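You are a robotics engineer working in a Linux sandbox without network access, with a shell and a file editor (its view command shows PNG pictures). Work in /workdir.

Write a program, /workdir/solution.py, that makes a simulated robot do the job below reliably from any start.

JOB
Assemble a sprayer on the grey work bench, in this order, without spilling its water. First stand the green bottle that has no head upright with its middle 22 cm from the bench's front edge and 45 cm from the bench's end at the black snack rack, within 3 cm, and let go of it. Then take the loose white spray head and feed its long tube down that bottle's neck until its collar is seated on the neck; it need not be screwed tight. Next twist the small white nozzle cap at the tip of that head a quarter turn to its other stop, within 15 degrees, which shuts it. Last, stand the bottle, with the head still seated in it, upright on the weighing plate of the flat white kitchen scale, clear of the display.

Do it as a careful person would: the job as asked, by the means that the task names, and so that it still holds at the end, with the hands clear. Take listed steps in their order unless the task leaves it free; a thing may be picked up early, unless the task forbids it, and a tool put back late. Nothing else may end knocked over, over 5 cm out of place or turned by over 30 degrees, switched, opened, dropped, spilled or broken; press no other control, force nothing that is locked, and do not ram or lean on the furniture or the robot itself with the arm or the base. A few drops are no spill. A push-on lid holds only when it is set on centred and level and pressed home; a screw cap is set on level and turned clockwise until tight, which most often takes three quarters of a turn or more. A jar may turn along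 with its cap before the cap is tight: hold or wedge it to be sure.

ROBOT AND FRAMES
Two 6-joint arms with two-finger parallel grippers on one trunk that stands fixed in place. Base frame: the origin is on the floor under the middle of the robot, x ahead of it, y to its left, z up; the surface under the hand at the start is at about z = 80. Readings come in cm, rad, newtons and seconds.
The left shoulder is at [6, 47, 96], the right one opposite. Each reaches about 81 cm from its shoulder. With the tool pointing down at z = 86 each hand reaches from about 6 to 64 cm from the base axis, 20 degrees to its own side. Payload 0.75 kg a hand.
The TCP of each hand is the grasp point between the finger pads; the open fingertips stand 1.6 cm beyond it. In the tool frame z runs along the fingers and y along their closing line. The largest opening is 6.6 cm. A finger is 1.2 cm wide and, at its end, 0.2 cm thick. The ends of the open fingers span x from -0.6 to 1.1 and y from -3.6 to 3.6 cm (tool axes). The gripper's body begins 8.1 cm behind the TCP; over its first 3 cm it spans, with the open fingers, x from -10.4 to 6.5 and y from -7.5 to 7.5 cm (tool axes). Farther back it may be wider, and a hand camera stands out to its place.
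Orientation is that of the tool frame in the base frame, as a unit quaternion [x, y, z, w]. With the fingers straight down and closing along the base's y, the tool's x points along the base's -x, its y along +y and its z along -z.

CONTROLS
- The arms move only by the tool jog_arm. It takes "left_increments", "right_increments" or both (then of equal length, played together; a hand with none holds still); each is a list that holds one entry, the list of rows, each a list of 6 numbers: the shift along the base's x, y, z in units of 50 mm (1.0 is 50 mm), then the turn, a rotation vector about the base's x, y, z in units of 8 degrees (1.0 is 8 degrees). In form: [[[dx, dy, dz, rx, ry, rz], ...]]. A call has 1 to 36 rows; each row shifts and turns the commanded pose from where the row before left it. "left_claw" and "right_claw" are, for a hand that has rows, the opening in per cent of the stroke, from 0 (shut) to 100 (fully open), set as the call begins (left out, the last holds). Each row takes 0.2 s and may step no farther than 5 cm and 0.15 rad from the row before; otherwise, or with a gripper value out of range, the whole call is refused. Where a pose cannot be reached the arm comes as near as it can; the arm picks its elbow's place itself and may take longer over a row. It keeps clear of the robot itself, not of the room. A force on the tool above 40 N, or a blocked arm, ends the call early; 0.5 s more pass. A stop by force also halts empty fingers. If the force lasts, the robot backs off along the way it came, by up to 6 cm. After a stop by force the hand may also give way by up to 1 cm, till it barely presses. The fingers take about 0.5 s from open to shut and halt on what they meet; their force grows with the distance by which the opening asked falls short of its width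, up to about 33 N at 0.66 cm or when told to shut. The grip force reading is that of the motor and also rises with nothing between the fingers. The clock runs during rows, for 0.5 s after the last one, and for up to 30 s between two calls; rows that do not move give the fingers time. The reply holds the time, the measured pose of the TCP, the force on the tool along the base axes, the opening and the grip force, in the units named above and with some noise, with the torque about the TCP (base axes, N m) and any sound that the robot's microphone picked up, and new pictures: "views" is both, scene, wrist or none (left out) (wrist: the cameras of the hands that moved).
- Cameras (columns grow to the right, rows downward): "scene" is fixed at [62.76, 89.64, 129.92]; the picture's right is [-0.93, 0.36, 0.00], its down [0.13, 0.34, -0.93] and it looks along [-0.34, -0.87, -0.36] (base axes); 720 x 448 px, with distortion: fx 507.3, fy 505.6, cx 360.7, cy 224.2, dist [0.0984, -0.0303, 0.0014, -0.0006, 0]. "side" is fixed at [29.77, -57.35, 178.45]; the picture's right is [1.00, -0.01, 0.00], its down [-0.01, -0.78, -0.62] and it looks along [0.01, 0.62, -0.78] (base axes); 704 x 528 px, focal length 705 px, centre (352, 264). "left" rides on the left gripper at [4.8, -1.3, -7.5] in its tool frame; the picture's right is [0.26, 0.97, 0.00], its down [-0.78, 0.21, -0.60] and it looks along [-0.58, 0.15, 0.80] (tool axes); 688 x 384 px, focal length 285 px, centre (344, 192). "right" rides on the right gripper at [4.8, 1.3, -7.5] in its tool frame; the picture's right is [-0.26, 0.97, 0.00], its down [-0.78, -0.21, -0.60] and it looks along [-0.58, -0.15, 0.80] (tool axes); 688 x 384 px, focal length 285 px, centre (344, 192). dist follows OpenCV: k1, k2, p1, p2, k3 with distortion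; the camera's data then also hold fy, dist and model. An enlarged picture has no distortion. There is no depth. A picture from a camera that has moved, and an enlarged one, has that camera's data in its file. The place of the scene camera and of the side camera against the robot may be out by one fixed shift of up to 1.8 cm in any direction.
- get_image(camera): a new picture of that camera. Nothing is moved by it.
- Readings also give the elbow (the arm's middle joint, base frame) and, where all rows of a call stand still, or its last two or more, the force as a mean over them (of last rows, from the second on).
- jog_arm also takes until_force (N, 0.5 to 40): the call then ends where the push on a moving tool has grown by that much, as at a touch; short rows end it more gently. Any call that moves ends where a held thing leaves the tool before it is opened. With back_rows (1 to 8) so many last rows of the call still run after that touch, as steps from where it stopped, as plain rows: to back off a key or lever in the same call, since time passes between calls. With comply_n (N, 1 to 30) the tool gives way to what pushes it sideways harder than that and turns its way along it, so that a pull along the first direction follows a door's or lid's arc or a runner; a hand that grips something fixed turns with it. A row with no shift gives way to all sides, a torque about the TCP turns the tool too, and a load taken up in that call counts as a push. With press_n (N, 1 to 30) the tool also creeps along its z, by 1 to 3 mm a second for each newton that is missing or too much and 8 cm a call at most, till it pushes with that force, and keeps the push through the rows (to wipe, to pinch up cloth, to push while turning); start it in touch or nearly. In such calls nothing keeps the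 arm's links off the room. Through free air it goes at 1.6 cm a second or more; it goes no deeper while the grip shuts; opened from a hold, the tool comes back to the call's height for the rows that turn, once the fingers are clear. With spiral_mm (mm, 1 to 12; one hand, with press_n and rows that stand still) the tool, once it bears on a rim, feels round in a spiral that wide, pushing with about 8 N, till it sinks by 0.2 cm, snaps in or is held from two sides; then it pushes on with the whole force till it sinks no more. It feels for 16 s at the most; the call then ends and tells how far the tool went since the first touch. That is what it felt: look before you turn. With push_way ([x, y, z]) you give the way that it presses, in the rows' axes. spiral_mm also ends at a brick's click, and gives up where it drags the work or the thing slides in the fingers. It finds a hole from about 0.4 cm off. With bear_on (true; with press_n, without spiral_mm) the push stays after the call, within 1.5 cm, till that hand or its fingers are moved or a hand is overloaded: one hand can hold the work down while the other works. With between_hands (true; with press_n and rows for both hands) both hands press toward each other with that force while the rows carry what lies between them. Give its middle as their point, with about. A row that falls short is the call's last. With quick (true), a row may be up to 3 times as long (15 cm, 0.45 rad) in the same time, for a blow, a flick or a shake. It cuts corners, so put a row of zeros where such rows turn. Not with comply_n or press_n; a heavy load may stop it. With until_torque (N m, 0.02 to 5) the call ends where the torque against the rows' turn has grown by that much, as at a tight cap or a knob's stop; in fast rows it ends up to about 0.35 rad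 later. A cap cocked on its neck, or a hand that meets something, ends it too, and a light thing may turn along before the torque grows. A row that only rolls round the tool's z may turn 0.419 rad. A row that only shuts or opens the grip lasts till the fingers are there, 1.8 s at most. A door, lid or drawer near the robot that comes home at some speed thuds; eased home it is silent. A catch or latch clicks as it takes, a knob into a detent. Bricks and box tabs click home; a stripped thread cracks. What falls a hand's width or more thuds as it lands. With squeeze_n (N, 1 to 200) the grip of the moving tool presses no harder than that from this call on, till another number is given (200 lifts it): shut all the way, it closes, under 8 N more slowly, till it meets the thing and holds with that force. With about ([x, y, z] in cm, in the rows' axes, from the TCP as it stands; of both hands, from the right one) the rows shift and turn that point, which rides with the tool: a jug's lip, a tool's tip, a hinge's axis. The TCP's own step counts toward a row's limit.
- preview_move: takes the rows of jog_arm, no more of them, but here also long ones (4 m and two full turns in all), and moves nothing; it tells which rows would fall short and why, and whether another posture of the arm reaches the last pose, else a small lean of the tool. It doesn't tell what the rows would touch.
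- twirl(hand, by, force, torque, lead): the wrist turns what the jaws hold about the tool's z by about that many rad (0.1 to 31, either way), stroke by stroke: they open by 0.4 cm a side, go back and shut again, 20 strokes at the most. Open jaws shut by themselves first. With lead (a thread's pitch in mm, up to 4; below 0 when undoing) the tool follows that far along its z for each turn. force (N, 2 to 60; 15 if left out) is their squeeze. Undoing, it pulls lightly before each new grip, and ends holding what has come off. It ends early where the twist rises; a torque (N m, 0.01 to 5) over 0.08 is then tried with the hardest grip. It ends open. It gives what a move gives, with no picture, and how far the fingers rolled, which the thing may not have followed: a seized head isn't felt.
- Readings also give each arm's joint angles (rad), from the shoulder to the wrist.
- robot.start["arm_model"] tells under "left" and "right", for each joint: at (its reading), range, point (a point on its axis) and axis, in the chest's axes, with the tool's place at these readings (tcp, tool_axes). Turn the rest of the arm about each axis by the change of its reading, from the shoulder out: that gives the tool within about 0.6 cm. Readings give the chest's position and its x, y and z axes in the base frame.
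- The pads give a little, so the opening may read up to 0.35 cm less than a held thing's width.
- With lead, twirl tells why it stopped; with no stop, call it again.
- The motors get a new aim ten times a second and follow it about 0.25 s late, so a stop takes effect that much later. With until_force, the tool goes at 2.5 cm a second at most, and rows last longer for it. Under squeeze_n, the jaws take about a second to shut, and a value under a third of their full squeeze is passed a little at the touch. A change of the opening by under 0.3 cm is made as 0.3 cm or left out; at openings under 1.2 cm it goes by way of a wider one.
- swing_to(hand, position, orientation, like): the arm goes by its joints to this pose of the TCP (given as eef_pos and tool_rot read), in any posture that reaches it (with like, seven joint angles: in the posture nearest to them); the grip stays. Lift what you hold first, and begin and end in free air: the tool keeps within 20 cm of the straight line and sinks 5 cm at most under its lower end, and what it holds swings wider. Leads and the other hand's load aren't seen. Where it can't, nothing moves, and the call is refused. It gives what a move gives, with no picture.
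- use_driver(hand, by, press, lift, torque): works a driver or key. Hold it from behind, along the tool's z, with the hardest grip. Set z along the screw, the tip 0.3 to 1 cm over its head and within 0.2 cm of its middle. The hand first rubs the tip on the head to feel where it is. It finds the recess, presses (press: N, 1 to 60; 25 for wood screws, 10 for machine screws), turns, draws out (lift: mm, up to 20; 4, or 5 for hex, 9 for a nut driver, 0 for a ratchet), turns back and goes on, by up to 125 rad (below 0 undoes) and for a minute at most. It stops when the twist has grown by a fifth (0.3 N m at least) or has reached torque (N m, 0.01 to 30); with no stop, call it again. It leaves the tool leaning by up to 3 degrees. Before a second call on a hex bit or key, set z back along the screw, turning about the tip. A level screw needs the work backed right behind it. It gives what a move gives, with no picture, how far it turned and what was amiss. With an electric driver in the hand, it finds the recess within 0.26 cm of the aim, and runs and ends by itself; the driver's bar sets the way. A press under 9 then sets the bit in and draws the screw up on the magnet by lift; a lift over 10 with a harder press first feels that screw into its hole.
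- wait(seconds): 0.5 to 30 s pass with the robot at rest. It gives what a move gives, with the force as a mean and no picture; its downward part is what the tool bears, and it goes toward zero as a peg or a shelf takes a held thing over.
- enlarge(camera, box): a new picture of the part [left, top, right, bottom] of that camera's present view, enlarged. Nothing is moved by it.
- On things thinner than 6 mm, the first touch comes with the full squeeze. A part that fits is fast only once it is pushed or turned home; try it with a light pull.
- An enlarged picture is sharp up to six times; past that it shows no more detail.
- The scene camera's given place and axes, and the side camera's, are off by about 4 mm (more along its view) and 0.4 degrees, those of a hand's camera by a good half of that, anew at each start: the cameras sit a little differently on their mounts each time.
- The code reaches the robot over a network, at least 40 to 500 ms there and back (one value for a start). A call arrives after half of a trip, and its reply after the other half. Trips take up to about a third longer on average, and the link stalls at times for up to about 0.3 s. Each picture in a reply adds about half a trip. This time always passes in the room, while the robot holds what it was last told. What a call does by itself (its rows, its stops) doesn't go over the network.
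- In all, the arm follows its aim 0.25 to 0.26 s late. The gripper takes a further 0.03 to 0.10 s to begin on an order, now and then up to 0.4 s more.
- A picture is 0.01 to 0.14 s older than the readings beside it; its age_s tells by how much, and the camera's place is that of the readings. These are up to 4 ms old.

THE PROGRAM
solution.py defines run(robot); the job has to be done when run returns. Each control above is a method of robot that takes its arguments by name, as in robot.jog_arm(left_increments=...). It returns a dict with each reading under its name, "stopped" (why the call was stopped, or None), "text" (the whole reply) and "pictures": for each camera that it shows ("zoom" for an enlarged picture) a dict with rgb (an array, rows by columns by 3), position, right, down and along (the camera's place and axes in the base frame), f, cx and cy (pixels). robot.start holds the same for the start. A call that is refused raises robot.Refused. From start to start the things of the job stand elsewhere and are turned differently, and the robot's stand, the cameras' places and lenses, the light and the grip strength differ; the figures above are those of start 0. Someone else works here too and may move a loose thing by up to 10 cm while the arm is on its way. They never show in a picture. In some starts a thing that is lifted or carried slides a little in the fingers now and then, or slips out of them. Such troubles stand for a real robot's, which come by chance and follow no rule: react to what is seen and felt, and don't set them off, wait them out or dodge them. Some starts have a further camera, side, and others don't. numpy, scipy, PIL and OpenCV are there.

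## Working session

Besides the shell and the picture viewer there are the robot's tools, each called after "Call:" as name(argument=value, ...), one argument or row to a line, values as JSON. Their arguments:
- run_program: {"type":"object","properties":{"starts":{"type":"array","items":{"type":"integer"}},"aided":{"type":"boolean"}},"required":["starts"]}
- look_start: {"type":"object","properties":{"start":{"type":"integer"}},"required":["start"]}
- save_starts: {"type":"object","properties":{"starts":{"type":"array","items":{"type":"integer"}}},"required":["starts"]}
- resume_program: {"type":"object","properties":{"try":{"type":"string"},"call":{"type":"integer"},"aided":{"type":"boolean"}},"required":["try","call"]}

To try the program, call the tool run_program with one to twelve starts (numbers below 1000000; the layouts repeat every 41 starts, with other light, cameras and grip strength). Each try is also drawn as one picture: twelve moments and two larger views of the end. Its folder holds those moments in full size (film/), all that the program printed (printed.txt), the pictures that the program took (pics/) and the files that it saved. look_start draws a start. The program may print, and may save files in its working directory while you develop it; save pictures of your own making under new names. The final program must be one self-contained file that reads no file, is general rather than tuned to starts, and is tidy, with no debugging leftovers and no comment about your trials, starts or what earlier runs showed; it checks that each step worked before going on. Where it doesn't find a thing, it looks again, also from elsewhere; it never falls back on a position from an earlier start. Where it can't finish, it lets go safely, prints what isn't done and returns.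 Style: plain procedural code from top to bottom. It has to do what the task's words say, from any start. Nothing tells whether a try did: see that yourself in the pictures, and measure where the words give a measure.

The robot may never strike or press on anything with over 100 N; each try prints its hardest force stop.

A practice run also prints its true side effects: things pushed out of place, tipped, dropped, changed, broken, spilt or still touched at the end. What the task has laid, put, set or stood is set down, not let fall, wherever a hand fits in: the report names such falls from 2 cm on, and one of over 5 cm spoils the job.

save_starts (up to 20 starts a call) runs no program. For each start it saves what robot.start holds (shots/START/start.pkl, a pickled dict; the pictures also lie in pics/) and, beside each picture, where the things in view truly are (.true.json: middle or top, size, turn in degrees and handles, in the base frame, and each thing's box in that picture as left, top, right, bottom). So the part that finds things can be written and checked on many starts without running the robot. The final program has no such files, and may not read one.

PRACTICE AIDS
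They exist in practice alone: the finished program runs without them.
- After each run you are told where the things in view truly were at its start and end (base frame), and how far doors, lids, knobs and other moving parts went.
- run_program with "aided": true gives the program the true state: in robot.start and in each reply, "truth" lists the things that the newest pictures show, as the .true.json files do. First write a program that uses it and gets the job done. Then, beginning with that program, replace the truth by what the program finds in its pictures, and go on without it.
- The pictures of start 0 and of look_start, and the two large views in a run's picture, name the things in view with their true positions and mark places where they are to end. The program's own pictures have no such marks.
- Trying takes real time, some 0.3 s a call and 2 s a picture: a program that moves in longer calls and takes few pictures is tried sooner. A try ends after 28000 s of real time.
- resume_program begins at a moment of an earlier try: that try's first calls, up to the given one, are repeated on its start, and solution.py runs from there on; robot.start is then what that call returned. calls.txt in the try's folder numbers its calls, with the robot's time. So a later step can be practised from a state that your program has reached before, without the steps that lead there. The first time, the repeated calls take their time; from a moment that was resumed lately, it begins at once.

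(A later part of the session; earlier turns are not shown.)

```bash
cd /workdir && cat src/60_head.py src/70_finish.py src/90_run.py dev/dbg.py dev/n.sh dev/replay.py
```

```text
# ---------------------------------------------------------------- step 2: the head into the bottle

# Grasps in the head's frame: (tool pose, width between the fingers, opening to come in with).
GRASPS = ([(aim([1.4, 0, 4.7], 180, pitch), 2.4, 6.6) for pitch in (5, 20, 35)]
          + [(aim([0, 0, 0.6], side, pitch, roll, 0.45), 3.3, 5.4) for side in (-90, 90) for pitch in (0, 12) for roll in (0, 180)])
HOVER = 14.6
LYING_KNOWN = (2, 2, 0.3, 2, 2, 8)
# Sideways shifts (cm) with which the collar is tried in turn when it lands on the neck's rim.
SEARCH = [0 * X] * 2 + [radius * spin(Z, 130 * i)[:3, 0] for i, radius in enumerate(np.linspace(0.08, 0.22, 12))]


def over_neck(heading, height):
    """The head's pose at this height over its seat, with its curved tube in the middle of the bottle's mouth."""
    bend = np.interp(height - 0.7, -TUBE_LINE[:, 2], TUBE_LINE[:, 0])
    return frame(things['bottle']['pose'][:3, 3] + (SEAT + height) * Z) @ spin(Z, heading) @ frame(-bend * X)


def off_seat():
    """How far (cm) the collar is from its seat: sideways and upward."""
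    offset = things['head']['pose'][:3, 3] - things['bottle']['pose'][:3, 3] - SEAT * Z
    return norm(offset[:2]), offset[2]


def on_neck():
    return norm(off_seat()) < 2.5


def hidden(station_pose, heading, grasp):
    """The share of the head that the left hand's body hides from the right hand's camera while the tube goes in."""
    camera = (station_pose @ arms['right']['mount'])[:3, 3]
    points = carry(inv(grasp), np.vstack([part['points'] for part in (COLLAR, STEM, *HOOD)]))
    origins = [carry(inv(over_neck(heading, height) @ grasp), camera) for height in (1, HOVER)]
    return np.mean([np.min([entry(part, origin, points, 1.0) for part in GRIPPER], axis=0) < 1 for origin in origins])


def plan_watch(heading, grasp):
    """Two places, well apart, from which the right hand sees the head go into the bottle: (cost, poses, joint angles)."""
    target = things['bottle']['pose'][:3, 3] + 18 * Z
    middle = outward('right', target)
    obstacles = [things['room'], things['bottle']]
    obstacles += [hand_body('left', backed(over_neck(heading, height) @ grasp, back)) for height, back in ((HOVER, 0), (7, 0), (0, 0), (0, 8))]
    guesses = [np.array([np.radians(middle), 0.2, 1.5, 0, 1.2, 0])]
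    places = {turn: easiest('right', [[station('right', target, middle + turn, pitch, distance)] for pitch in (26, 15) for distance in (31, 36)],
                            obstacles, guesses) for turn in range(-48, 57, 8)}
    costs = {turn: cost + 30 * hidden(path[0], heading, grasp) for turn, (cost, path, _) in places.items()}
    pairs = sorted((costs[a] + costs[b] + ((64 - b + a) / 16) ** 2, a, b) for a in places for b in places if b - a >= 32)
    for cost, a, b in pairs[:6]:
        path = places[a][1] + places[b][1]
        if cost < np.inf and effort('right', path, obstacles, guesses)[0] < np.inf:
            return cost, path, places[a][2]
    return np.inf, None, None


def plan_insertion():
    """The best grasp on the head, heading for its nozzle and places to watch from; None if there is no way."""
    room, bottle, head = things['room'], things['bottle'], things['head']
    facing = outward('left', bottle['pose'][:3, 3]) + 180
    headings = [bearing(head['pose'][:3, 0])] if on_neck() else facing + np.arange(-70, 51, 10)
    twists = {heading: min(plan_twist(over_neck(heading, 0))[0], 50) for heading in headings}
    plans = []
    for grasp, width, gape in GRASPS:
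        pose = head['pose'] @ grasp
        path = approach('left', pose) + [lifted(pose, 3), aloft('left', pose)]
        cost, angles = effort('left', path, [room, bottle], guesses_for('left', path[0], WRISTS[:3]))
        for heading in headings if cost < np.inf else ():
            descent = [over_neck(heading, HOVER + 4) @ grasp] + approach('left', over_neck(heading, 0) @ grasp, 8)[::-1]
            later, later_angles = effort('left', descent, [room], guesses_for('left', descent[0], WRISTS[:3]))
            plans.append(dict(cost=cost + later + twists[heading] + abs(wrap(heading - facing + 30)) / 100, grasp=grasp, width=width,
                              gape=gape, heading=heading, path=path, angles=angles, high=descent[0], high_angles=later_angles))
    best = dict(cost=np.inf)
    for plan in sorted(plans, key=lambda plan: plan['cost']):
        if plan['cost'] + 1 < best['cost']:
            cost, stations, angles = plan_watch(plan['heading'], plan['grasp'])
            best = min(best, dict(plan, cost=plan['cost'] + cost, stations=stations, watch_angles=angles), key=lambda plan: plan['cost'])
    return best if best['cost'] < np.inf else None


def lay_on_side():
    """Take a head that can't be fed in as it lies by its collar and lay it on its side; returns whether that was done."""
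    head = things['head']
    collar = carry(head['pose'], 0.7 * Z)
    obstacles = [things['room'], things['bottle']]
    facing = outward('left', collar)
    place = np.r_[collar[:2] + 0.5 * (now['spot'][:2] + (-8, 26) - collar[:2]), 0]
    paths, ends = [], []
    for side in (-1, 1):
        for pitch, roll in ((20, 0), (30, 0), (25, 180), (40, 180)):
            pose = aim(collar, bearing(-side * head['pose'][:3, 1]), pitch, roll, 0.45)
            for turn in range(-60, 61, 30):
                end = frame(place) @ resting((0, side, -0.07), 0)
                end = frame(end[:3, 3], spin(Z, facing + turn - bearing(-end[:3, 2]))[:3, :3] @ end[:3, :3])
                down = end @ inv(head['pose']) @ pose
                paths.append(approach('left', pose) + [lifted(pose, 8), lifted(down, 12), down, backed(down, 8)])
                ends.append(end)
    cost, path, angles = easiest('left', paths, obstacles)
    note('plan lay', cost, angles, path[2][:3, 2], path[5][:3, 2], path[5][:3, 3])  # dev
    if angles is None:
        return False
    if close_in('left', head, inv(head['pose']) @ path[2], LYING_KNOWN, path, angles, [things['bottle']], 5.4):
        grip('left', 0, 30)
    laid = holds('left', 3.3) and not glide('left', path[3:5]) and not move('left', lifted(path[5], 1.5))
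    check('lay head')  # dev
    if holds('left', 3.3):
        glide('left', [lifted(path[5], -0.8)], pace=0.4, free=False)
    check('laid head')  # dev
    withdraw('left')
    return laid


def watch(plan, in_hand):
    """Fit the bottle and the held head from two sides; returns whether they were seen. If not, the head is where the hand puts it."""
    bottle, head, grasp = things['bottle'], things['head'], plan['grasp']
    expect(head, tool('left') @ inv(in_hand), (1.5, 1.5, 1.5, 6, 6, 6))
    near = off_seat()[1] < 4
    expect(bottle, bottle['pose'], (0.7 if near else 3,) * 2 + UPRIGHT[2:])
    slips = [grasp @ spin(Y, a) @ spin(X, b) @ spin(Z, c) @ inv(grasp) for a in range(-20, 21, 5) for b in (-5, 0, 5) for c in (-5, 0, 5)]
    views, pairs = [], []
    for pose in sorted(plan['stations'], key=lambda pose: gap(pose, tool('right'))[0]):
        glide('right', [pose], pace=4, turn_pace=7.5)
        views.append(look('right', bottle['pose'][:3, 3] + SEAT * Z, 9) if near else look('right'))
        left_hand = hand_body('left', head['prior'] @ grasp)
        pairs.append((bottle, sight(views[-1], bottle, 2 if near else 11, [left_hand] if near else [])))
        record('watch bottle', [pairs[-1][1]])  # dev
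        pairs.append((head, sight(views[-1], head, 2 if near else 4, [bottle, left_hand], slips)))
        record('watch head', [pairs[-1][1]])  # dev
    if len(reconcile(pairs, least=FAIR)) == 4:
        sightings = fit(views, [bottle, head], (0.4, 0.3, 0.2, 0.2), [hand_body('left', head['pose'] @ grasp)])
        record('watch', sightings)  # dev
        check('watch')  # dev
        merits = np.reshape([merit(s) for s in sightings], (2, 2))
        if merits.min() > FAIR and merits.mean(0).min() > GOOD:
            adjust(sightings, learn=True)
            return True
    note('watch failed')  # dev
    bottle['pose'], head['pose'] = bottle['prior'], head['prior']
    return False


def hand_in_head():
    return inv(things['head']['pose']) @ tool('left')


def feed_tube(plan):
    """Line the tube's tip up with the neck by sight and lower it in; returns the hand's pose in the head's frame, or None."""
    heading, in_hand, misses = plan['heading'], plan['grasp'], 0
    for _ in range(8):
        if not holds('left', plan['width']) or misses > 1:
            break
        seen = watch(plan, in_hand)
        in_hand, height = hand_in_head(), off_seat()[1]
        pose, goal = things['head']['pose'], over_neck(heading, height)
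        miss = norm((carry(pose, TUBE_LINE[-1]) - carry(goal, TUBE_LINE[-1]))[:2])
        note('feed', height, 'miss %.2f' % miss, 'gap', np.array(gap(pose, goal)))  # dev
        if seen and height < 11.5 and miss < 1.2:
            move('left', over_neck(heading, 2) @ in_hand, pace=1.2)
            return in_hand
        if height < 13:
            glide('left', [lifted(tool('left'), HOVER - height)], pace=1.2)
        misses += not seen
        lined_up = seen and height > 13 and miss < 0.45 and gap(pose, goal)[1] < 4
        move('left', over_neck(heading, 9.5 if lined_up else HOVER + 2 * (not seen)) @ in_hand, 0.15, 0.5, 1.2)
    return None


def is_seated():
    return off_seat()[0] < 0.6 and off_seat()[1] < 0.42


def set_collar(plan, in_hand):
    """Put the collar down over the neck, again and again until it sinks to its seat; returns whether it did."""
    heading, head = plan['heading'], things['head']
    for shift in SEARCH:
        if not holds('left', plan['width']):
            return False
        watch(plan, in_hand)
        note('collar', np.array(off_seat()), 'gap', np.array(gap(head['pose'], over_neck(heading, off_seat()[1]))))  # dev
        if is_seated():
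            return True
        in_hand, level = hand_in_head(), tool('left')[2, 3] - off_seat()[1]
        if off_seat()[1] < 1.2:
            rise('left', 1.8 - off_seat()[1])
        if gap(head['pose'], over_neck(heading, 0))[1] > 2.5 or off_seat()[0] > 0.6:
            move('left', over_neck(heading, 1.9) @ in_hand, pace=1)
        creep('left', inv(in_hand)[:3, 3], things['bottle']['pose'][:3, 3] + (SEAT + 1.7) * Z + shift, 0.05, 0.45)
        rise('left', level - 0.9 - tool('left')[2, 3])
        call('wait', seconds=1)
        note('peck', shift, 'height by reading', tool('left')[2, 3] - level)  # dev
        check('peck')  # dev
        if tool('left')[2, 3] > level + 0.5 and shift is not SEARCH[-1]:
            rise('left', 1.1)
    return watch(plan, in_hand) and is_seated()


def put_back(pose):
    """Lay what the left hand holds down again where it took it up."""
    glide('left', [raised(tool('left'))])
    swing('left', aloft('left', pose))
    move('left', lifted(pose, 1.5))
    glide('left', [lifted(pose, -0.5)], pace=0.4, free=False)


def seat_head(attempt):
    if (attempt or 'head' not in things) and not {'head', 'bottle'} <= survey(attempt):
        return False
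    if not on_neck() and norm(things['bottle']['pose'][:3, 3] - now['spot']) > 4 and not stand_bottle(attempt):
        return False
    plan = plan_insertion()
    if plan is None and not on_neck() and lay_on_side() and {'head', 'bottle'} <= survey(attempt):
        plan = plan_insertion()
    if plan is None:
        return False
    note('plan head', plan['cost'], plan['heading'], plan['angles'], plan['high_angles'], plan['grasp'][:3, 2], [round(bearing(p[:3, 2])) for p in plan['stations']])  # dev
    grasp, inside = plan['grasp'], on_neck()
    if close_in('left', things['head'], grasp, LYING_KNOWN, plan['path'], plan['angles'], [things['bottle']], plan['gape']):
        grip('left', 0, 30)
    check('grip head')  # dev
    taken, in_hand = tool('left'), None
    if holds('left', plan['width']) and inside:
        in_hand = grasp if swing('right', plan['stations'][0], plan['watch_angles']) else None
    elif holds('left', plan['width']):
        glide('left', [lifted(taken, 3), aloft('left', taken)])
        if (holds('left', plan['width']) and swing('left', plan['high'], plan['high_angles'])
                and not move('left', over_neck(plan['heading'], HOVER + 1) @ grasp, 0.6, 0.8)
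                and swing('right', plan['stations'][0], plan['watch_angles'])):
            in_hand = feed_tube(plan)
        if in_hand is None and opening('left') > 0.5:
            put_back(taken)
    seated = in_hand is not None and set_collar(plan, in_hand)
    withdraw('left')
    withdraw('right', 0)
    check('seated')  # dev
    return seated


# ---------------------------------------------------------------- step 3: shutting the nozzle

TWIST = 102


def assembled():
    """The sprayer as one thing, where its bottle and head were last seen."""
    return body(SPRAYER, over_neck(bearing(things['head']['pose'][:3, 0]), 0), STANDING)


def plan_twist(pose):
    """The left hand's path onto the nozzle of a sprayer at this pose and through the twist: (cost, path, joint angles)."""
    paths = []
    for roll in (-35, -10):
        start = pose @ aim([7.15, 0, 5.3], 180, 0, roll) @ frame(-0.1 * X)
        paths.append(approach('left', start) + approach('left', start @ spin(Z, TWIST))[::-1])
    return easiest('left', paths, [things['room']])


def collar_grasps(sprayer):
    """Poses in which the right hand may take the collar, clear of the trigger."""
    collar = carry(sprayer['pose'], 0.6 * Z)
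    headings = outward('right', collar) + np.arange(-50, 51, 10)
    poses = [aim(collar, heading, pitch, roll, 0.45) for heading in headings for pitch, roll in ((10, 0), (25, 0), (25, 180))
             if abs(wrap(heading + 180 - bearing(sprayer['pose'][:3, 0]))) > 80]
    return [pose for pose in poses if clearance(pose, [sprayer]) > 0.7]


def take_collar(sprayer, path, angles):
    if close_in('right', sprayer, inv(sprayer['pose']) @ path[2], STANDING, path, angles, width=5.6):
        grip('right', 0, 30)
    check('collar')  # dev
    return holds('right', 3.3)


def nozzle_angle(sprayer):
    view = look('left', carry(sprayer['pose'], [6, 0, 5.3]), 2)  # dev
    LOG[-1][2]['believed'] = sprayer['pose'], view['eye']['pose']  # dev
    return TRUE.get('nozzle', 0)  # dev


def shut_nozzle(attempt):
    if attempt and not ({'head', 'bottle'} <= survey(attempt) and on_neck()):
        return False
    sprayer = assembled()
    _, path, angles = plan_twist(sprayer['pose'])
    obstacles = [things['room'], sprayer] + [hand_body('left', pose) for pose in path]
    cost, hold_path, hold_angles = easiest('right', [approach('right', pose) for pose in collar_grasps(sprayer)], obstacles)
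    note('plan twist', _, angles, 'hold', cost, hold_angles, hold_path[2][:3, 2], hold_path[2][:3, 0])  # dev
    if angles is None or hold_angles is None or not swing('left', path[0], angles):
        return False
    grasp, shut = inv(sprayer['pose']) @ path[2], False
    if take_collar(sprayer, hold_path, hold_angles) and close_in('left', sprayer, grasp, STANDING, path, angles, [hand_body('right')], 3.4):
        nozzle_angle(sprayer)  # dev
        grip('left', 0, 12)
        check('nozzle gripped')  # dev
        if holds('left', 1.45):
            for part in (30, 30, 20, 22):  # dev
                glide('left', [tool('left') @ spin(Z, part)], free=False)  # dev
                check('nozzle turned')  # dev
                nozzle_angle(sprayer)  # dev
        grip('left', 3.0)
        nozzle_angle(sprayer)  # dev
        glide('left', [backed(tool('left'), 3)], pace=1)
        shut = nozzle_angle(sprayer) < 12
        check('nozzle left')  # dev
    withdraw('left', 6)
    withdraw('right')
    return shut


# ---------------------------------------------------------------- step 4: onto the scale

def bottle_follows(sprayer, height):
    """Whether the bottle is seen to hang from the head that has been lifted this high."""
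    foot = sprayer['pose'][:3, 3] - SEAT * Z
    view = observe('left', foot + 11 * Z)
    bottle, head = body(BOTTLE, frame(foot + height / 2 * Z), (1, 1, 3, 3, 3, 0.01)), body(HEAD, lifted(sprayer['pose'], height), (1, 1, 1, 3, 3, 5))
    pairs = [(bottle, sight(view, bottle, 4, [hand_body('right')])), (head, sight(view, head, 4, [bottle, hand_body('right')]))]
    sightings = reconcile(pairs)
    record('lifted', sightings)  # dev
    note('apart', head['pose'][:3, 3] - bottle['pose'][:3, 3] - SEAT * Z)  # dev
    return len(sightings) == 2 and head['pose'][2, 3] - bottle['pose'][2, 3] < SEAT + height / 2


def off_plate(sprayer, pose, spread, others=()):
    """The way (cm) from the sprayer, expected at this pose, to the middle of the weighing plate; None if either isn't seen."""
    scale = things['scale']
    expect(sprayer, pose, spread)
    expect(scale, scale['pose'], STANDING)
    for turn in (0, 15, -15):
        view = observe('left', scale['prior'][:3, 3] + 7 * Z, turn)
        pairs = [(sprayer, sight(view, sprayer, 5, others))]
        pairs.append((scale, sight(view, scale, 12, [sprayer, *others], [spin(Z, angle) for angle in range(-30, 31, 10)])))
        sightings = reconcile(pairs)
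        record('plate', sightings)  # dev
        if len(sightings) == 2:
            return (scale['pose'][:3, 3] - sprayer['pose'][:3, 3]) * (1, 1, 0)
    return None


def stand_on_scale(attempt):
    if not (survey_scale(attempt) and on_neck()):
        return False
    sprayer = assembled()
    foot, plate_top = things['bottle']['pose'][:3, 3], things['scale']['pose'][:3, 3] + PLATE * Z
    lift = plate_top[2] - foot[2] + 1.3
    paths = []
    for start in collar_grasps(sprayer):
        for turn in (-50, -25, 0):
            end = frame(plate_top) @ spin(Z, turn) @ frame(-foot) @ start
            paths.append(approach('right', start) + [lifted(start, lift)] + approach('right', end, 8)[::-1])
    cost, path, angles = easiest('right', paths, [things['room']])
    note('plan carry', cost, angles, path[2][:3, 2], path[2][:3, 0], path[4][:3, 2])  # dev
    if angles is None:
        return False
    if not take_collar(sprayer, path, angles):
        withdraw('right')
        return False
    start = tool('right')
    in_hand, end = inv(start) @ sprayer['pose'], path[4] @ inv(path[2]) @ start
    glide('right', [lifted(start, lift)], pace=0.7)
    check('lifted')  # dev
    level = start[2, 3]
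    if holds('right', 3.3) and bottle_follows(sprayer, lift):
        for _ in range(3):
            move('right', lifted(end, 1.3), pace=1.5)
            way = off_plate(sprayer, tool('right') @ in_hand, (3, 3, 0.5, 3, 3, 8), [hand_body('right')]) if holds('right', 3.3) else None
            note('way', way)  # dev
            if way is None or norm(way) < 1.5:
                break
            end = frame(way) @ end
        level = end[2, 3]
    if opening('right') > 0.5:
        glide('right', [lifted(tool('right'), level - 0.8 - tool('right')[2, 3])], pace=0.4, free=False)
    check('down')  # dev
    place = frame(ground(carry(tool('right'), in_hand[:3, 3])) + SEAT * Z) @ spin(Z, bearing((tool('right') @ in_hand)[:3, 0]))
    withdraw('right')
    way = off_plate(sprayer, place, STANDING)
    note('way', way)  # dev
    check('final')  # dev
    return way is not None and norm(way) < 2.8


# ---------------------------------------------------------------- the job

STEPS = [(stand_bottle, 'stand the bottle at its place'), (seat_head, 'seat the head in the bottle'),
         (shut_nozzle, 'shut the nozzle'), (stand_on_scale, 'stand the sprayer on the scale')]


def run(robot):
    set_up_arms(robot)
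    set_up_cameras(robot)
    for i, (step, _) in enumerate(STEPS):
        if not any(step(attempt) for attempt in range(4)):
            print('Not done:', '; '.join(text for _, text in STEPS[i:]))
            return
# ---- development only
import pickle, time, sys, os
np.set_printoptions(precision=2, suppress=True, linewidth=220)
LOG, NOTES, TRUE, T0 = [], [], {}, time.time()
_call = call
def truth_of(t):
    T = {}
    for x in t: T.setdefault(x['name'], []).append(x)
    o = {}
    if 'green spray bottle' in T:
        b = T['green spray bottle'][0]; o['bottle'] = frame(np.array(b['centre']) - [0, 0, 7.1]); o['tilt'] = b['tilt']
    if "green bottle's nozzle" in T:
        n = T["green bottle's nozzle"][0]; o['nozzle'] = n['now']
        tr = [a for a in T.get('trigger', []) if norm(np.array(a['pivot']) - n['pivot']) < 3]
        if tr:
            x = unit(n['axis']); y = np.array(tr[0]['axis'], float); y = unit(y - x * (x @ y))
            o['head'] = frame(n['pivot'], np.c_[x, y, np.cross(x, y)]) @ frame([-5.5, 0, -5.3])
    if 'kitchen scale pan' in T: o['scale'] = frame(np.array(T['kitchen scale pan'][0]['top']) - [0, 0, 1.8])
    if "strip for the arms' bases" in T:
        s = T["strip for the arms' bases"][0]['top']; o['corner'] = np.array([s[0] - 13, s[1] + 75, 80.])
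    return o
def call(name, **kw):
    r = _call(name, **kw)
    if 'truth' in r:
        t = truth_of(r['truth']); TRUE.update(t); TRUE['fresh'] = set(t)
    LOG.append((name, kw, r))
    return r
def note(*a):
    NOTES.append('[%d t=%.0f r=%.0f] ' % (len(LOG) - 1, now['reading']['time_s'], time.time() - T0) + ' '.join('%.2f' % x if isinstance(x, float) else str(x) for x in a))
def err(a, b): return np.r_[a[:3, 3] - b[:3, 3], np.degrees(turn_of(a @ inv(b)))].round(1)
def draw(view, sightings, out=480):
    im = (255 * (view['rgb'][..., ::-1] / 255.) ** .7).astype(np.uint8)
    for s in sightings:
        for p, w in zip(project(view, carry(s['thing']['pose'], s['points']))[0][::2], s['weights'][::2]):
            cv2.circle(im, (int(p[0] * 8), int(p[1] * 8)), 7, (0, 255, 255) if w > .3 else (0, 0, 255), -1, cv2.LINE_AA, 3)
    return im
NAMES = {id(BOTTLE): 'bottle', id(HEAD): 'head', id(SCALE): 'scale', id(EDGE): 'edge', id(SPRAYER): 'sprayer'}
def record(tag, sightings):
    ss = [s for s in sightings if len(s['points'])]; txt = []
    for s in ss:
        n = NAMES.get(id(s['thing']['parts']), '?'); t = TRUE.get('head' if n == 'sprayer' else n)
        txt.append('%s %.2f/%d' % (n, merit(s), len(s['points'])) + (' %s' % err(s['thing']['pose'], t) if t is not None and len(ss) == 1 else ''))
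    if len(ss) == 1: txt.append('eye %s' % err(ss[0]['view']['eye']['pose'], ss[0]['view']['eye']['prior']))
    note('see', tag + ':', *txt)
    if len(sightings) > 1 or not tag.startswith(('survey ', 'watch ')):
        for k, v in enumerate({id(s['view']): s['view'] for s in ss}.values()):
            cv2.imwrite('o%03d_%s_%d.jpg' % (len(LOG) - 1, tag.replace(' ', '_'), k), draw(v, [s for s in ss if s['view'] is v]))
def check(tag, spot=None):
    r = now['reading']; txt = ['w %.2f %.2f' % (opening('left'), opening('right')), 'F', np.round(r['left_contact_force']), np.round(r['right_contact_force'])]
    if 'bottle' in TRUE:
        txt += ['TRUE bottle', TRUE['bottle'][:3, 3], 'tilt', TRUE['tilt']]
        if spot is not None and 'corner' in TRUE: txt += ['spot err', spot - TRUE['corner'] - [22, -45, 0], 'bottle-spot', TRUE['bottle'][:3, 3] - TRUE['corner'] - [22, -45, 0]]
        if 'head' in TRUE and tag in ('watch', 'seated', 'final', 'peck', 'collar', 'lifted', 'down'):
            d = TRUE['head'][:3, 3] - TRUE['bottle'][:3, 3]
            txt += ['rel', d - SEAT * Z, 'fit-true', things['head']['pose'][:3, 3] - things['bottle']['pose'][:3, 3] - d, err(things['head']['pose'], TRUE['head'])[3:], '' if 'head' in TRUE['fresh'] else 'STALE']
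        elif 'head' in TRUE and 'head' in tag: txt += ['tcp in head', carry(inv(TRUE['head']), tool('left')[:3, 3])]
        if 'nozzle' in TRUE and ('nozzle' in tag or tag == 'final'): txt += ['nozzle', TRUE['nozzle']]
        if 'scale' in TRUE and tag == 'final': txt += ['bottle-pan', TRUE['bottle'][:3, 3] - TRUE['scale'][:3, 3]]
    note('check', tag, *txt)
_run = run
def run(robot):
    LOG.append(('start', {}, robot.start))
    if 'truth' in robot.start: TRUE.update(truth_of(robot.start['truth']), fresh=set())
    try: _run(robot)
    except Exception:
        import traceback; NOTES.append(traceback.format_exc()); raise
    finally:
        pickle.dump(LOG, open('log.pkl', 'wb')); open('notes.txt', 'w').write('\n'.join(NOTES) + '\n')
#!/bin/sh
# n.sh RUN [from to]: short notes
grep -v -e creep -e 'see survey [a-z]' -e 'see watch bottle' -e learnt $FILTER /workdir/runs/$1/notes.txt | sed -e 's/np.float64//g; s/array//g; s/\([0-9]\.[0-9][0-9]\)[0-9]*/\1/g; s/  */ /g; s/ F \[[^]]*\] \[[^]]*\]//; s/ r=[0-9]*//' | sed -n "${2:-1},${3:-999}p" | cut -c1-${W:-210}
"""exec this: loads the current source and lets its functions run on a recorded try."""
import sys,glob,json,os,tempfile
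for f in sorted(glob.glob('/workdir/src/*.py'))+['/workdir/dev/dbg.py']: exec(open(f).read())
sys.path.insert(0,'/workdir/dev')
from mont import mont
os.makedirs('/tmp/rep',exist_ok=True); os.chdir('/tmp/rep')
P={}
def open_run(run):
    P['L']=pickle.load(open(f'/workdir/runs/{run}/log.pkl','rb')); P['i']=0
    class R: start=P['L'][0][2]
    things.clear(); TRUE.clear(); NOTES.clear(); set_up_arms(R); set_up_cameras(R)
    if 'truth' in R.start: TRUE.update(truth_of(R.start['truth']),fresh=set())
def goto(i):
    """take the readings up to call i"""
    while P['i']<i:
        P['i']+=1; n,k,r=P['L'][P['i']]
        if 'left_eef_pos' in r:
            for h in HANDS: take_readings(h,r)
        if 'truth' in r:
            t=truth_of(r['truth']); TRUE.update(t); TRUE['fresh']=set(t)
    LOG[:]=[0]*(P['i']+1)
def call(name,**kw):
    if name not in ('get_image','enlarge'): return {'stopped':None}
    i=next(i for i in range(P['i']+1,len(P['L'])) if P['L'][i][0] in ('get_image','enlarge') and P['L'][i][1]['camera']==kw['camera'])
    goto(i); r=P['L'][i][2]; p=next(iter(r['pictures'].values())); return dict(r,pictures={'zoom':p,kw['camera']:p})
def glide(*a,**k): return None
def swing(*a,**k): return True
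def show(*skip):
    for n in NOTES:
        if not any(s in n for s in skip): print(n[:230])
    NOTES.clear()
def pics(hand): return [i for i,(n,k,r) in enumerate(P['L']) if n in ('get_image','enlarge') and k['camera']==hand]
```

```bash
cd /workdir && ls runs | tail -12; for s in 2; do echo == $s; W=200 dev/n.sh 017_start$s | awk '/plan twist/{f=1} f' ; done
```

```text
016_start0
016_start2
016_start22
016_start3
016_start4
016_start8
017_start0
017_start2
017_start22
017_start37
017_start4
017_start8
== 2
[200 t=423] plan twist 0.44 [0.21 0.63 1.06 1.56 1.64 1.62] hold 2.28 [0.52 0.26 1.37 1.06 0.88 1.86] [ 0.19 0.89 -0.42] [0.09 0.41 0.91]
[204 t=432] see close in 4: sprayer 0.55/231 [-0.3 1.3 0. 0. -0. 0.1] eye [-0. -0. -0.2 -0.1 0.4 -0.1]
[207 t=436] see close in 0: sprayer 0.50/240 [-0.6 1.9 -0. -0. -0.1 3. ] eye [ 0. 0.1 0.4 1.1 1. -0.2]
[217 t=450] check collar w 6.57 3.00 TRUE bottle [49.4 0.2 80. ] tilt 0 rel [-0.04 0.02 0. ] fit-true [ 0.02 -0.14 -0.03] [0.9 1.1 0.6] 
[220 t=454] see close in 4: sprayer 0.65/252 [ 0.7 1. -0. 0.1 0.5 1. ] eye [-0.1 -0. 0.4 0.4 0. -0.1]
[223 t=458] see close in 0: sprayer 0.65/199 [ 0.7 1. -0. 0.1 0.5 0.9] eye [-0. -0. 0.1 0. 0.1 -0. ]
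[229 t=469] check nozzle gripped w 1.39 3.00 TRUE bottle [49.4 0.2 80. ] tilt 0 nozzle 90.00
[230 t=471] check nozzle turned w 1.39 3.00 TRUE bottle [49.4 0.2 80. ] tilt 0 nozzle 60.00
[232 t=473] check nozzle turned w 1.39 3.00 TRUE bottle [49.4 0.2 80. ] tilt 0 nozzle 29.90
[234 t=474] check nozzle turned w 1.39 3.00 TRUE bottle [49.4 0.2 80. ] tilt 0 nozzle 10.30
[236 t=477] check nozzle turned w 1.35 3.00 TRUE bottle [49.4 0.2 80. ] tilt 0 nozzle 0.00
[241 t=480] check nozzle left w 2.97 3.00 TRUE bottle [49.4 0.2 80. ] tilt 0 nozzle 0.00
[252 t=498] see survey: scale 0.62/190 scale 0.67/206
[254 t=505] see survey: scale 0.69/201 bottle 0.40/116 bottle 0.45/123 bottle 0.49/133 head 0.45/142 head 0.45/179 head 0.46/136
[254 t=505] plan carry 0.22 [ 0.61 0.16 1.52 0.97 0.64 -1.13] [ 0.34 0.84 -0.42] [-0.16 -0.39 -0.91] [ 0.34 0.84 -0.42]
[257 t=531] see close in 4: sprayer 0.57/167 [-0.2 0.8 -0. 0. -0. 1.1] eye [-0. -0.1 -0.3 -0.4 0.3 -0.1]
[260 t=535] see close in 0: sprayer 0.60/179 [-0.2 0.9 -0. 0. -0. 1.1] eye [-0. 0. -0. 0.1 0.2 -0.1]
[262 t=539] check collar w 6.57 3.10 TRUE bottle [49.6 0.2 80. ] tilt 0 rel [0.01 0.03 0. ] fit-true [-0.31 -0.26 0.45] [1. 0.1 1.2] 
[263 t=541] check lifted w 6.57 3.10 TRUE bottle [49.6 0. 82.1] tilt 1 rel [ 0.03 0.15 -0.09] fit-true [-0.33 -0.38 0.54] [ 2. -0.8 1.2] 
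[265 t=543] see lifted: bottle 0.41/96 head 0.47/141
[265 t=543] apart [-1.22 1.18 3. ]
[266 t=550] check down w 6.57 3.10 TRUE bottle [49.9 0.2 80. ] tilt 0 rel [-0.06 0. 0.05] fit-true [-0.25 -0.23 0.39] [ 1.6 -0.1 1.7] 
[271 t=557] see plate: sprayer 0.64/257 scale 0.76/196
[271 t=557] way [ -9.64 -22.3 -0. ]
[271 t=557] check final w 6.57 6.60 TRUE bottle [49.9 0.1 80. ] tilt 0 rel [-0.04 0.05 0. ] fit-true [-0.26 -0.28 0.45] [1. 0.1 1.7] nozzle 0.00 bottle-pan [ 9.8 22.1 0. ]
[274 t=566] see survey: scale 0.64/195 [-0.3 -0.1 -0. -0. -0. -2.3] eye [-0.6 0.1 0.2 0.6 1.5 0.5]
[276 t=570] see survey: scale 0.69/201 bottle 0.45/119 bottle 0.50/132 head 0.45/143 head 0.45/180
[276 t=570] plan carry 0.22 [ 0.6 0.16 1.51 0.97 0.64 -1.13] [ 0.35 0.84 -0.42] [-0.16 -0.39 -0.91] [ 0.35 0.84 -0.42]
[279 t=590] see close in 4: sprayer 0.58/167 [-0.3 0.4 -0. 0. 0. 0.7] eye [ 0.1 -0.1 -0.3 -0.7 -0.4 -0.1]
[282 t=594] see close in 0: sprayer 0.61/172 [-0.3 0.5 -0. 0. 0. 0.6] eye [0. 0. 0. 0.1 0. 0. ]
[284 t=598] check collar w 6.57 3.14 TRUE bottle [49.9 0.1 80. ] tilt 0 rel [0.06 0.05 0. ] fit-true [-0.41 -0.39 0.5 ] [1.4 0.1 0.5] 
[285 t=600] check lifted w 6.57 3.14 TRUE bottle [49.8 0.2 82.1] tilt 1 rel [ 0.09 0.02 -0.04] fit-true [-0.44 -0.35 0.54] [ 1.6 -1.1 -0. ] 
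[287 t=602] see lifted: bottle 0.42/94 head 0.51/143
[287 t=602] apart [-1.04 0.93 2.5 ]
[288 t=609] check down w 6.57 3.14 TRUE bottle [50.3 0.1 80. ] tilt 0 rel [-0.04 0.05 0. ] fit-true [-0.31 -0.39 0.5 ] [1.4 0.1 0.5] 
[293 t=617] see plate: sprayer 0.64/249 scale 0.75/195
[293 t=617] way [ -9.96 -22.35 -0. ]
[293 t=617] check final w 6.57 6.60 TRUE bottle [50.2 0.1 80. ] tilt 0 rel [0.06 0.05 0. ] fit-true [-0.41 -0.39 0.5 ] [1.4 0.1 0.5] nozzle 0.00 bottle-pan [10.1 22.1 0. ]
[298 t=627] see survey: scale 0.64/197 scale 0.65/186
[300 t=633] see survey: scale 0.70/201 bottle 0.43/118 bottle 0.47/128 bottle 0.53/132 head 0.45/178 head 0.45/138 head 0.45/142
[300 t=633] plan carry 0.23 [ 0.6 0.18 1.5 0.96 0.64 -1.12] [ 0.35 0.83 -0.42] [-0.16 -0.39 -0.91] [ 0.35 0.83 -0.42]
[303 t=659] see close in 4: sprayer 0.58/172 [-0.4 0.5 -0. 0. 0. 0.9] eye [ 0.1 -0.1 -0.3 -0.4 -0.1 -0.2]
[307 t=664] see close in 0: sprayer 0.60/176 [-0.4 0.6 -0. 0. -0. 0.8] eye [-0. 0. -0. 0.1 0.2 -0.1]
[310 t=670] check collar w 6.57 3.14 TRUE bottle [50.3 0.1 80. ] tilt 0 rel [0.01 0.03 0. ] fit-true [-0.55 -0.55 0.6 ] [ 1.3 -0.1 0. ] 
[311 t=672] check lifted w 6.57 3.14 TRUE bottle [49.9 -0.1 81.4] tilt 1 rel [0.13 0.05 0.01] fit-true [-0.67 -0.56 0.58] [ 2.3 -0.9 0. ] 
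[313 t=674] see lifted: bottle 0.38/96 head 0.49/135
[313 t=674] apart [-0.91 1.03 2.52]
[314 t=680] check down w 6.57 3.14 TRUE bottle [49.9 -0.2 80. ] tilt 1 rel [0.09 0.08 0.06] fit-true [-0.64 -0.6 0.54] [ 1.9 -0.2 0. ] 
[319 t=688] see plate: sprayer 0.63/258 scale 0.75/196
[319 t=688] way [ -9.62 -22. -0. ]
[319 t=688] check final w 6.57 6.60 TRUE bottle [49.9 -0.2 80. ] tilt 0 rel [0.01 0.03 0. ] fit-true [-0.55 -0.55 0.6 ] [ 1.3 -0.1 0. ] nozzle 0.00 bottle-pan [ 9.8 21.8 0. ]
[324 t=698] see survey: scale 0.59/178 scale 0.65/198
[326 t=705] see survey: scale 0.68/201 bottle 0.38/114 bottle 0.45/122 bottle 0.51/133 head 0.45/173 head 0.46/148 head 0.48/149
[326 t=705] plan carry 0.23 [ 0.51 0.24 1.41 1.06 0.88 -1.29] [ 0.2 0.88 -0.42] [-0.09 -0.41 -0.91] [ 0.55 0.72 -0.42]
[329 t=730] see close in 4: sprayer 0.52/161 [-0.6 0.7 -0. 0. 0. -0.4] eye [ 0.1 -0.1 -0.5 -0.8 -0.3 -0.3]
[332 t=734] see close in 0: sprayer 0.55/166 [-0.7 0.7 -0. 0. 0. -0.3] eye [ 0. 0. -0.1 0. 0.1 -0. ]
[335 t=740] check collar w 6.57 3.17 TRUE bottle [49.8 -0.2 80. ] tilt 1 rel [-0.14 0.02 0. ] fit-true [-0.1 -0.18 0.39] [0.9 0.6 1.6] 
[336 t=742] check lifted w 6.57 3.17 TRUE bottle [49.5 -0.3 82.4] tilt 1 rel [-0.05 0.17 -0.04] fit-true [-0.19 -0.33 0.44] [ 1.3 -0.1 1. ] 
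[338 t=743] see lifted: bottle 0.37/97 head 0.46/149
[338 t=743] apart [-1.35 1.18 2.83]
[339 t=750] check down w 6.57 3.17 TRUE bottle [49.5 -0.3 80. ] tilt 1 rel [-0. 0.05 -0.04] fit-true [-0.24 -0.21 0.44] [1.5 0.5 1. ] 
[344 t=759] see plate: sprayer 0.65/257 scale 0.75/192
[344 t=759] way [ -9.29 -21.83 -0. ]
[344 t=759] check final w 6.57 6.57 TRUE bottle [49.5 -0.4 80. ] tilt 0 rel [0.01 0.03 0. ] fit-true [-0.25 -0.19 0.39] [0.8 0.1 1.6] nozzle 0.00 bottle-pan [ 9.4 21.6 0. ]
```

```bash
cd /workdir && for s in 8 22; do echo == $s; W=180 FILTER="-e close.in -e nozzle.turned" dev/n.sh 017_start$s | awk '/plan twist/{f=1} f' ; done
```

```text
== 8
[75 t=163] plan twist 0.07 [ 1.24 -0.14 2.18 -1.97 0.92 -0.79] hold 1.53 [ 0.68 0.25 1.39 0.92 0.65 -1.07] [ 0.29 0.86 -0.42] [-0.14 -0.4 -0.91]
[84 t=176] check collar w 6.58 3.22 TRUE bottle [49.4 5.2 80. ] tilt 0 rel [ 0.09 -0. 0. ] fit-true [-0.13 -0.03 0.05] [1. 1.5 0.7] 
[93 t=190] check nozzle gripped w 1.48 3.22 TRUE bottle [49.4 5.2 80. ] tilt 0 nozzle 90.00
[105 t=202] check nozzle left w 2.97 3.22 TRUE bottle [49.6 5.1 80. ] tilt 0 nozzle 0.00
[116 t=220] see survey: scale 0.63/102 scale 0.73/201
[118 t=226] see survey: scale 0.75/202 bottle 0.45/116 bottle 0.46/78 head 0.53/73 head 0.63/153
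[118 t=226] plan carry 0.16 [ 0.53 0.47 1.06 1.06 1.12 -1.29] [-0.01 0.91 -0.42] [ 0. -0.42 -0.91] [ 0.37 0.83 -0.42]
[126 t=259] check collar w 6.58 3.25 TRUE bottle [49.7 5.1 80. ] tilt 0 rel [ 0.01 0.05 -0.05] fit-true [-0.23 -0.15 0.22] [-0.9 -0.4 1. ] 
[127 t=261] check lifted w 6.58 3.25 TRUE bottle [49.4 4.9 81.6] tilt 2 rel [0.18 0.17 0.05] fit-true [-0.4 -0.27 0.12] [ 0.7 -1.2 0.2] 
[129 t=263] see lifted: bottle 0.40/92 head 0.51/123
[129 t=263] apart [0.03 0.78 0.57]
[136 t=280] see plate: sprayer 0.58/222 scale 0.67/170
[136 t=280] way [-0.42 -0.64 -0. ]
[137 t=289] check down w 6.58 3.25 TRUE bottle [ 68.5 -17. 81.9] tilt 1 rel [-0.02 0.1 -0.03] fit-true [-0.19 -0.2 0.2 ] [ 0.4 1.6 24.9] 
[142 t=297] see plate: sprayer 0.60/234 scale 0.64/172
[142 t=297] way [-1.16 0.02 -0. ]
[142 t=297] check final w 6.58 6.61 TRUE bottle [ 68.5 -17.1 81.8] tilt 0 rel [ 0.07 0.02 -0. ] fit-true [-0.29 -0.12 0.17] [-0.6 0.2 24.9] nozzle 0.00 bottle-pan [1.1 0.1 1.8]
== 22
[63 t=144] plan twist 0.45 [0.04 0.63 1.06 1.56 1.66 1.62] hold 2.85 [ 1.06 0.45 1.25 -1.45 0.55 -1.6 ] [ 0.86 0.48 -0.17] [0.15 0.08 0.98]
[72 t=161] check collar w 6.58 3.24 TRUE bottle [54.8 10.7 80.1] tilt 1 rel [ 0.05 -0.14 -0.11] fit-true [-0.04 0.07 0.03] [-0.6 -0.3 0.1] 
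[81 t=174] check nozzle gripped w 1.37 3.24 TRUE bottle [54.8 10.7 80.1] tilt 1 nozzle 90.00
[93 t=184] check nozzle left w 3.05 3.24 TRUE bottle [54.8 10.7 80.1] tilt 1 nozzle 0.00
[104 t=203] see survey: scale 0.68/180 scale 0.72/184
[106 t=209] see survey: scale 0.74/201 bottle 0.55/100 bottle 0.55/123 bottle 0.64/132 head 0.51/140 head 0.54/99 head 0.55/142
[106 t=209] plan carry 0.91 [ 1.07 0.48 1.2 -1.42 0.55 -1.64] [ 0.86 0.48 -0.17] [0.15 0.09 0.98] [ 0.92 -0.35 -0.17]
[114 t=249] check collar w 6.60 3.24 TRUE bottle [54.8 10.7 80.1] tilt 1 rel [ 0.15 -0.14 -0.11] fit-true [-0.3 -0.01 0.46] [-0.6 -0. 1.1] 
[115 t=250] check lifted w 6.60 3.24 TRUE bottle [54.8 10.6 82. ] tilt 1 rel [ 0.09 0.01 -0.05] fit-true [-0.24 -0.17 0.4 ] [-0.1 -0.7 1.1] 
[117 t=252] see lifted: bottle 0.39/89 head 0.46/131
[117 t=252] apart [0.03 0.15 0.53]
[120 t=262] see plate: sprayer 0.37/152 scale 0.62/113
[120 t=262] way [ 0.13 0.82 -0. ]
[121 t=271] check down w 6.60 3.24 TRUE bottle [ 47.8 -12.4 81.9] tilt 1 rel [ 0.12 -0.19 -0.05] fit-true [-0.28 0.04 0.4 ] [-0.4 -0.6 51.6] 
[126 t=277] see plate: sprayer 0.40/260 scale 0.61/178
[126 t=277] way [ 0.02 0.34 -0. ]
[126 t=277] check final w 6.60 6.60 TRUE bottle [ 47.8 -12.2 81.8] tilt 0 rel [ 0.03 -0.01 -0. ] fit-true [-0.19 -0.14 0.35] [ 0.8 0.1 51.6] nozzle 0.00 bottle-pan [-0.1 -0.2 1.8]
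```

```bash
cd /workdir && W=190 FILTER="-e nozzle.turned -e watch.head" dev/n.sh 017_start37 1 75
```

```text
[7 t=11] see survey: bottle 0.47/129 bottle 0.49/130 bottle 0.53/134 head 0.56/181 head 0.57/238 edge 0.61/73 edge 0.67/113 edge 0.71/150
[14 t=45] see survey: bottle 0.45/129 bottle 0.49/134 bottle 0.55/132 head 0.55/210 head 0.57/188 head 0.58/233 edge 0.51/55 edge 0.54/62 edge 0.63/94 edge 0.33/69
[14 t=45] check spot w 6.60 6.60 TRUE bottle [68.6 14.8 80. ] tilt 0 spot err [-0.33 -0.48 0. ] bottle-spot [14.6 8.8 0. ]
[14 t=45] plan bottle 0.27 [ 0.78 0.45 1.25 -1.45 0.81 -1.56]
[17 t=76] see close in 4: bottle 0.50/134 [-0.8 -0.2 -0. 0. 0. 0. ] eye [ 0.1 -0. 0.2 -0.6 -0.8 0.4]
[19 t=79] see close in 0: bottle 0.54/146 [-0.7 -0.2 0. 0. 0.1 -0. ] eye [ 0.1 0. -0.2 0.2 -0.4 0.1]
[24 t=89] check grip w 2.46 6.60 TRUE bottle [68.6 14.8 80.1] tilt 0
[26 t=94] check over w 2.45 6.60 TRUE bottle [54.3 5.7 81. ] tilt 1
[27 t=97] check down w 2.45 6.60 TRUE bottle [54.2 5.4 80.1] tilt 1 rel [ -0.65 27.87 -10.99] fit-true [-13.94 -9.93 0.23] [0.2 1.3 0.4] 
[30 t=102] see placed: bottle 0.49/130 [-0.6 0. 0. -0. 0. -0. ] eye [ 0. -0. 0. 0.3 -0.3 -0. ]
[32 t=107] check placed w 6.59 6.60 TRUE bottle [54.3 5.3 80. ] tilt 0 spot err [-0.33 -0.48 0. ] bottle-spot [ 0.3 -0.7 0. ]
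[32 t=107] plan head 1.46 108.85 [0.28 0.22 1.06 0.17 1.82 1.99] [0.5 0.39 1.29 1.56 0.74 1.51] [-1. 0. -0.09] [16, 80]
[35 t=117] see close in 4: head 0.68/220 [-0.4 -0.2 0.2 0.3 -0.4 0.2] eye [-0.1 -0.1 -0.2 -0. 0.5 -0.1]
[37 t=120] see close in 0: head 0.70/202 [-0.4 -0.2 0.2 0.3 -0.1 0.4] eye [ 0. 0. -0. 0. -0.1 -0. ]
[40 t=128] check grip head w 2.40 6.60 TRUE bottle [54.3 5.3 80. ] tilt 0 tcp in head [1.5 0.49 5. ]
[48 t=147] see watch: bottle 0.55/124 head 0.59/213 bottle 0.52/123 head 0.53/193
[48 t=147] check watch w 2.39 6.60 TRUE bottle [54.3 5.3 80. ] tilt 0 rel [ 0.36 -1.14 15.57] fit-true [-0.14 -0.28 0.17] [ 0.6 -0.4 0.3] 
[48 t=147] feed 15.74 miss 0.86 gap [0.64 1.72]
[53 t=161] see watch: bottle 0.52/122 head 0.56/186 bottle 0.58/123 head 0.61/209
[53 t=161] check watch w 2.39 6.60 TRUE bottle [54.3 5.3 80. ] tilt 0 rel [ 0.37 -0.46 14.16] fit-true [-0.16 -0.2 0.17] [ 0.8 -0. -0.3] 
[53 t=161] feed 14.33 miss 0.19 gap [0.14 0.35]
[58 t=176] see watch: bottle 0.57/120 head 0.57/179 bottle 0.48/120 head 0.52/151
[58 t=176] check watch w 2.39 6.60 TRUE bottle [54.3 5.3 80. ] tilt 0 rel [ 0.42 -0.04 9.25] fit-true [-0.18 -0.25 0.06] [ 1.2 -0.4 -0.1] 
[58 t=176] feed 9.31 miss 0.29 gap [0.15 0.91]
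[63 t=190] see watch: bottle 0.55/102 head 0.53/154 bottle 0.61/103 head 0.48/186
[63 t=190] check watch w 2.39 6.60 TRUE bottle [54.3 5.3 80. ] tilt 0 rel [0.29 0.13 1.68] fit-true [ 0.06 -0.12 -0.11] [-0.4 -0.2 -0.1] 
[63 t=190] collar [0.35 1.57] gap [0.35 3.39]
[72 t=209] peck [0. 0. 0.] height by reading 0.06
[72 t=209] check peck w 2.39 6.60 TRUE bottle [54.3 5.5 80.1] tilt 1 rel [-0.01 -0.19 -0.11] fit-true [0.36 0.19 1.68] [-4.4 -0.9 -0.9] 
[76 t=215] see watch: bottle 0.57/83 head 0.56/213 bottle 0.52/82 head 0.60/175
[76 t=215] check watch w 2.39 6.60 TRUE bottle [54.3 5.5 80.1] tilt 1 rel [-0.01 -0.19 -0.11] fit-true [0.05 0.11 0.02] [-1. -0.7 -0.2] 
[76 t=215] collar [ 0.08 -0.09] gap [0.08 0.43]
[81 t=227] check seated w 6.59 6.60 TRUE bottle [54.2 5.6 80. ] tilt 0 rel [0.02 0.01 0. ] fit-true [ 0.01 -0.09 -0.09] [ 0.1 -0.3 -0.2] 
[81 t=227] plan twist 0.06 [0.21 0.11 1.87 1.81 1.07 1.27] hold 1.17 [ 1.14 0.44 1.28 -1.46 0.82 -1.54] [ 0.94 0.3 -0.17] [0.17 0.05 0.98]
[85 t=235] see close in 4: sprayer 0.63/342 [ 0. -0.5 0. 0. 0. 0.1] eye [-0.1 -0.1 -0.3 -0.3 0.3 0.1]
[89 t=242] see close in 0: sprayer 0.62/325 [ 0.1 -0.5 0. 0. 0. -0.2] eye [-0. -0. -0.1 -0.1 0. 0. ]
[94 t=253] check collar w 6.59 3.11 TRUE bottle [54.3 5.4 80.1] tilt 2 rel [ 0.07 -0.24 0.04] fit-true [-0.03 0.16 -0.12] [-1.5 -0.8 -0.2] 
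[97 t=257] see close in 4: sprayer 0.59/244 [-0.5 0.2 -0. -1.5 -0.5 -0.1] eye [ 0.2 -0. -0.2 -0.9 -0.8 -0. ]
[100 t=263] see close in 0: sprayer 0.56/199 [-0.4 0.1 -0. -1.5 -0.5 -0.2] eye [ 0.1 -0. -0.2 -0.4 -0.4 -0.1]
[105 t=274] check nozzle gripped w 1.36 3.11 TRUE bottle [54.3 5.4 80.1] tilt 2 nozzle 90.00
[117 t=291] check nozzle left w 3.04 3.10 TRUE bottle [54.3 5.4 80.1] tilt 2 nozzle 0.00
[128 t=315] see survey: scale 0.59/97 scale 0.70/201
[130 t=322] see survey: scale 0.73/202 bottle 0.50/127 bottle 0.51/119 head 0.56/164 head 0.59/154
[130 t=322] plan carry 0.15 [ 0.64 0.39 1.18 0.84 0.68 -0.96] [ 0.35 0.84 -0.42] [-0.16 -0.39 -0.91] [ 0.35 0.84 -0.42]
[133 t=348] see close in 4: sprayer 0.62/256 [-0.6 0.1 -0. 0. 0. 0.5] eye [ 0. -0. 0.1 -0.2 -0.2 0. ]
[136 t=354] see close in 0: sprayer 0.66/225 [-0.6 0.2 -0. 0. 0. -0. ] eye [ 0. 0. 0.1 0.3 -0.1 -0. ]
[141 t=364] check collar w 6.60 3.18 TRUE bottle [54.2 5.7 80.1] tilt 1 rel [-0.13 0.07 -0.04] fit-true [-0.3 -0.33 0.41] [0.5 0.9 0.8] 
[142 t=366] check lifted w 6.60 3.36 TRUE bottle [54.3 5. 80.4] tilt 7 rel [-0.22 0.75 -0.14] fit-true [-0.2 -1.01 0.5 ] [7.4 2.1 1.7] 
[144 t=368] see lifted: bottle 0.36/96 head 0.46/122
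[144 t=368] apart [-1.54 2.8 2.29]
[145 t=376] check down w 6.60 3.30 TRUE bottle [54.4 5.1 80.4] tilt 8 rel [-0.03 0.83 -0.07] fit-true [-0.39 -1.09 0.44] [8.2 1.8 0.4] 
[146 t=378] stopped right right hand out of reach, approached as far as the arm can
[150 t=385] see plate: sprayer 0.51/249 scale 0.62/181
[150 t=385] way [ 11.96 -21.14 -0. ]
[150 t=385] check final w 6.60 6.60 TRUE bottle [54.1 3.9 80. ] tilt 0 rel [ 0.01 -0.03 0. ] fit-true [-0.43 -0.23 0.36] [0.2 0.2 1.8] nozzle 0.00 bottle-pan [-11.9 20.9 0. ]
[153 t=394] see survey: scale 0.63/167 [-0. -0.6 0. 0. 0. -0.8] eye [ 0.3 -0.2 -0.1 -1. -0.8 -0.3]
[155 t=399] see survey: scale 0.73/202 bottle 0.48/122 head 0.60/155
[155 t=399] plan carry 0.17 [ 0.59 0.32 1.29 0.88 0.67 -1.02] [ 0.37 0.83 -0.42] [-0.17 -0.39 -0.91] [ 0.37 0.83 -0.42]
[158 t=420] see close in 4: sprayer 0.62/250 [-0.2 -0.4 -0. 0. 0. -0.8] eye [ 0.1 -0.1 -0.2 -0.7 -0.7 0.1]
[161 t=425] see close in 0: sprayer 0.65/230 [-0.1 -0.3 -0. 0. 0. -1.1] eye [ 0. 0. 0. 0.1 -0. 0. ]
[164 t=432] check collar w 6.60 3.22 TRUE bottle [54.1 3.8 80.1] tilt 1 rel [-0.18 0.02 -0.04] fit-true [-0.16 -0.21 0.29] [-0.1 1.1 -1.5] 
[165 t=434] check lifted w 6.60 3.22 TRUE bottle [53.8 3.6 80.4] tilt 2 rel [ 0.05 0.29 -0.03] fit-true [-0.39 -0.47 0.28] [ 1.5 -0.2 -2. ] 
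[167 t=437] see lifted: bottle 0.34/97 head 0.41/128
[167 t=437] apart [-1.94 2.63 4.93]
[168 t=444] check down w 6.60 3.22 TRUE bottle [53.9 3.7 80.1] tilt 2 rel [ 0.05 0.19 -0.03] fit-true [-0.39 -0.37 0.28] [ 1.4 0.3 -1.5] 
[173 t=454] see plate: sprayer 0.51/246 scale 0.67/167
[173 t=454] way [ 12.11 -20.67 -0. ]
[173 t=454] check final w 6.60 6.60 TRUE bottle [53.9 3.5 80. ] tilt 0 rel [ 0.01 -0.03 0. ] fit-true [-0.35 -0.16 0.25] [-0.4 0.4 -2. ] nozzle 0.00 bottle-pan [-12.1 20.5 0. ]
[178 t=466] see survey: scale 0.70/202 scale 0.72/200
[180 t=473] see survey: scale 0.73/202 bottle 0.46/86 bottle 0.48/123 head 0.52/154 head 0.59/154
[180 t=473] plan carry 0.18 [ 0.6 0.3 1.32 0.89 0.66 -1.03] [ 0.37 0.83 -0.42] [-0.17 -0.39 -0.91] [ 0.37 0.83 -0.42]
[183 t=501] see close in 4: sprayer 0.64/247 [-0.5 -0.2 -0. 0. -0. 0.1] eye [ 0. -0.1 -0.2 -0.3 0.1 -0.2]
[186 t=506] see close in 0: sprayer 0.64/224 [-0.4 -0. -0. -0. 0. 0.4] eye [ 0. 0. -0. 0.3 0. 0. ]
[189 t=512] check collar w 6.60 3.22 TRUE bottle [54. 3.4 80.1] tilt 2 rel [-0.18 0.19 0.02] fit-true [-0.12 -0.38 0.22] [ 1.4 0.9 -0.9] 
[190 t=514] check lifted w 6.60 3.22 TRUE bottle [53.8 3.2 81.5] tilt 3 rel [ 0.02 0.36 -0.08] fit-true [-0.32 -0.54 0.32] [ 1.8 -0.2 -0.9] 
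```

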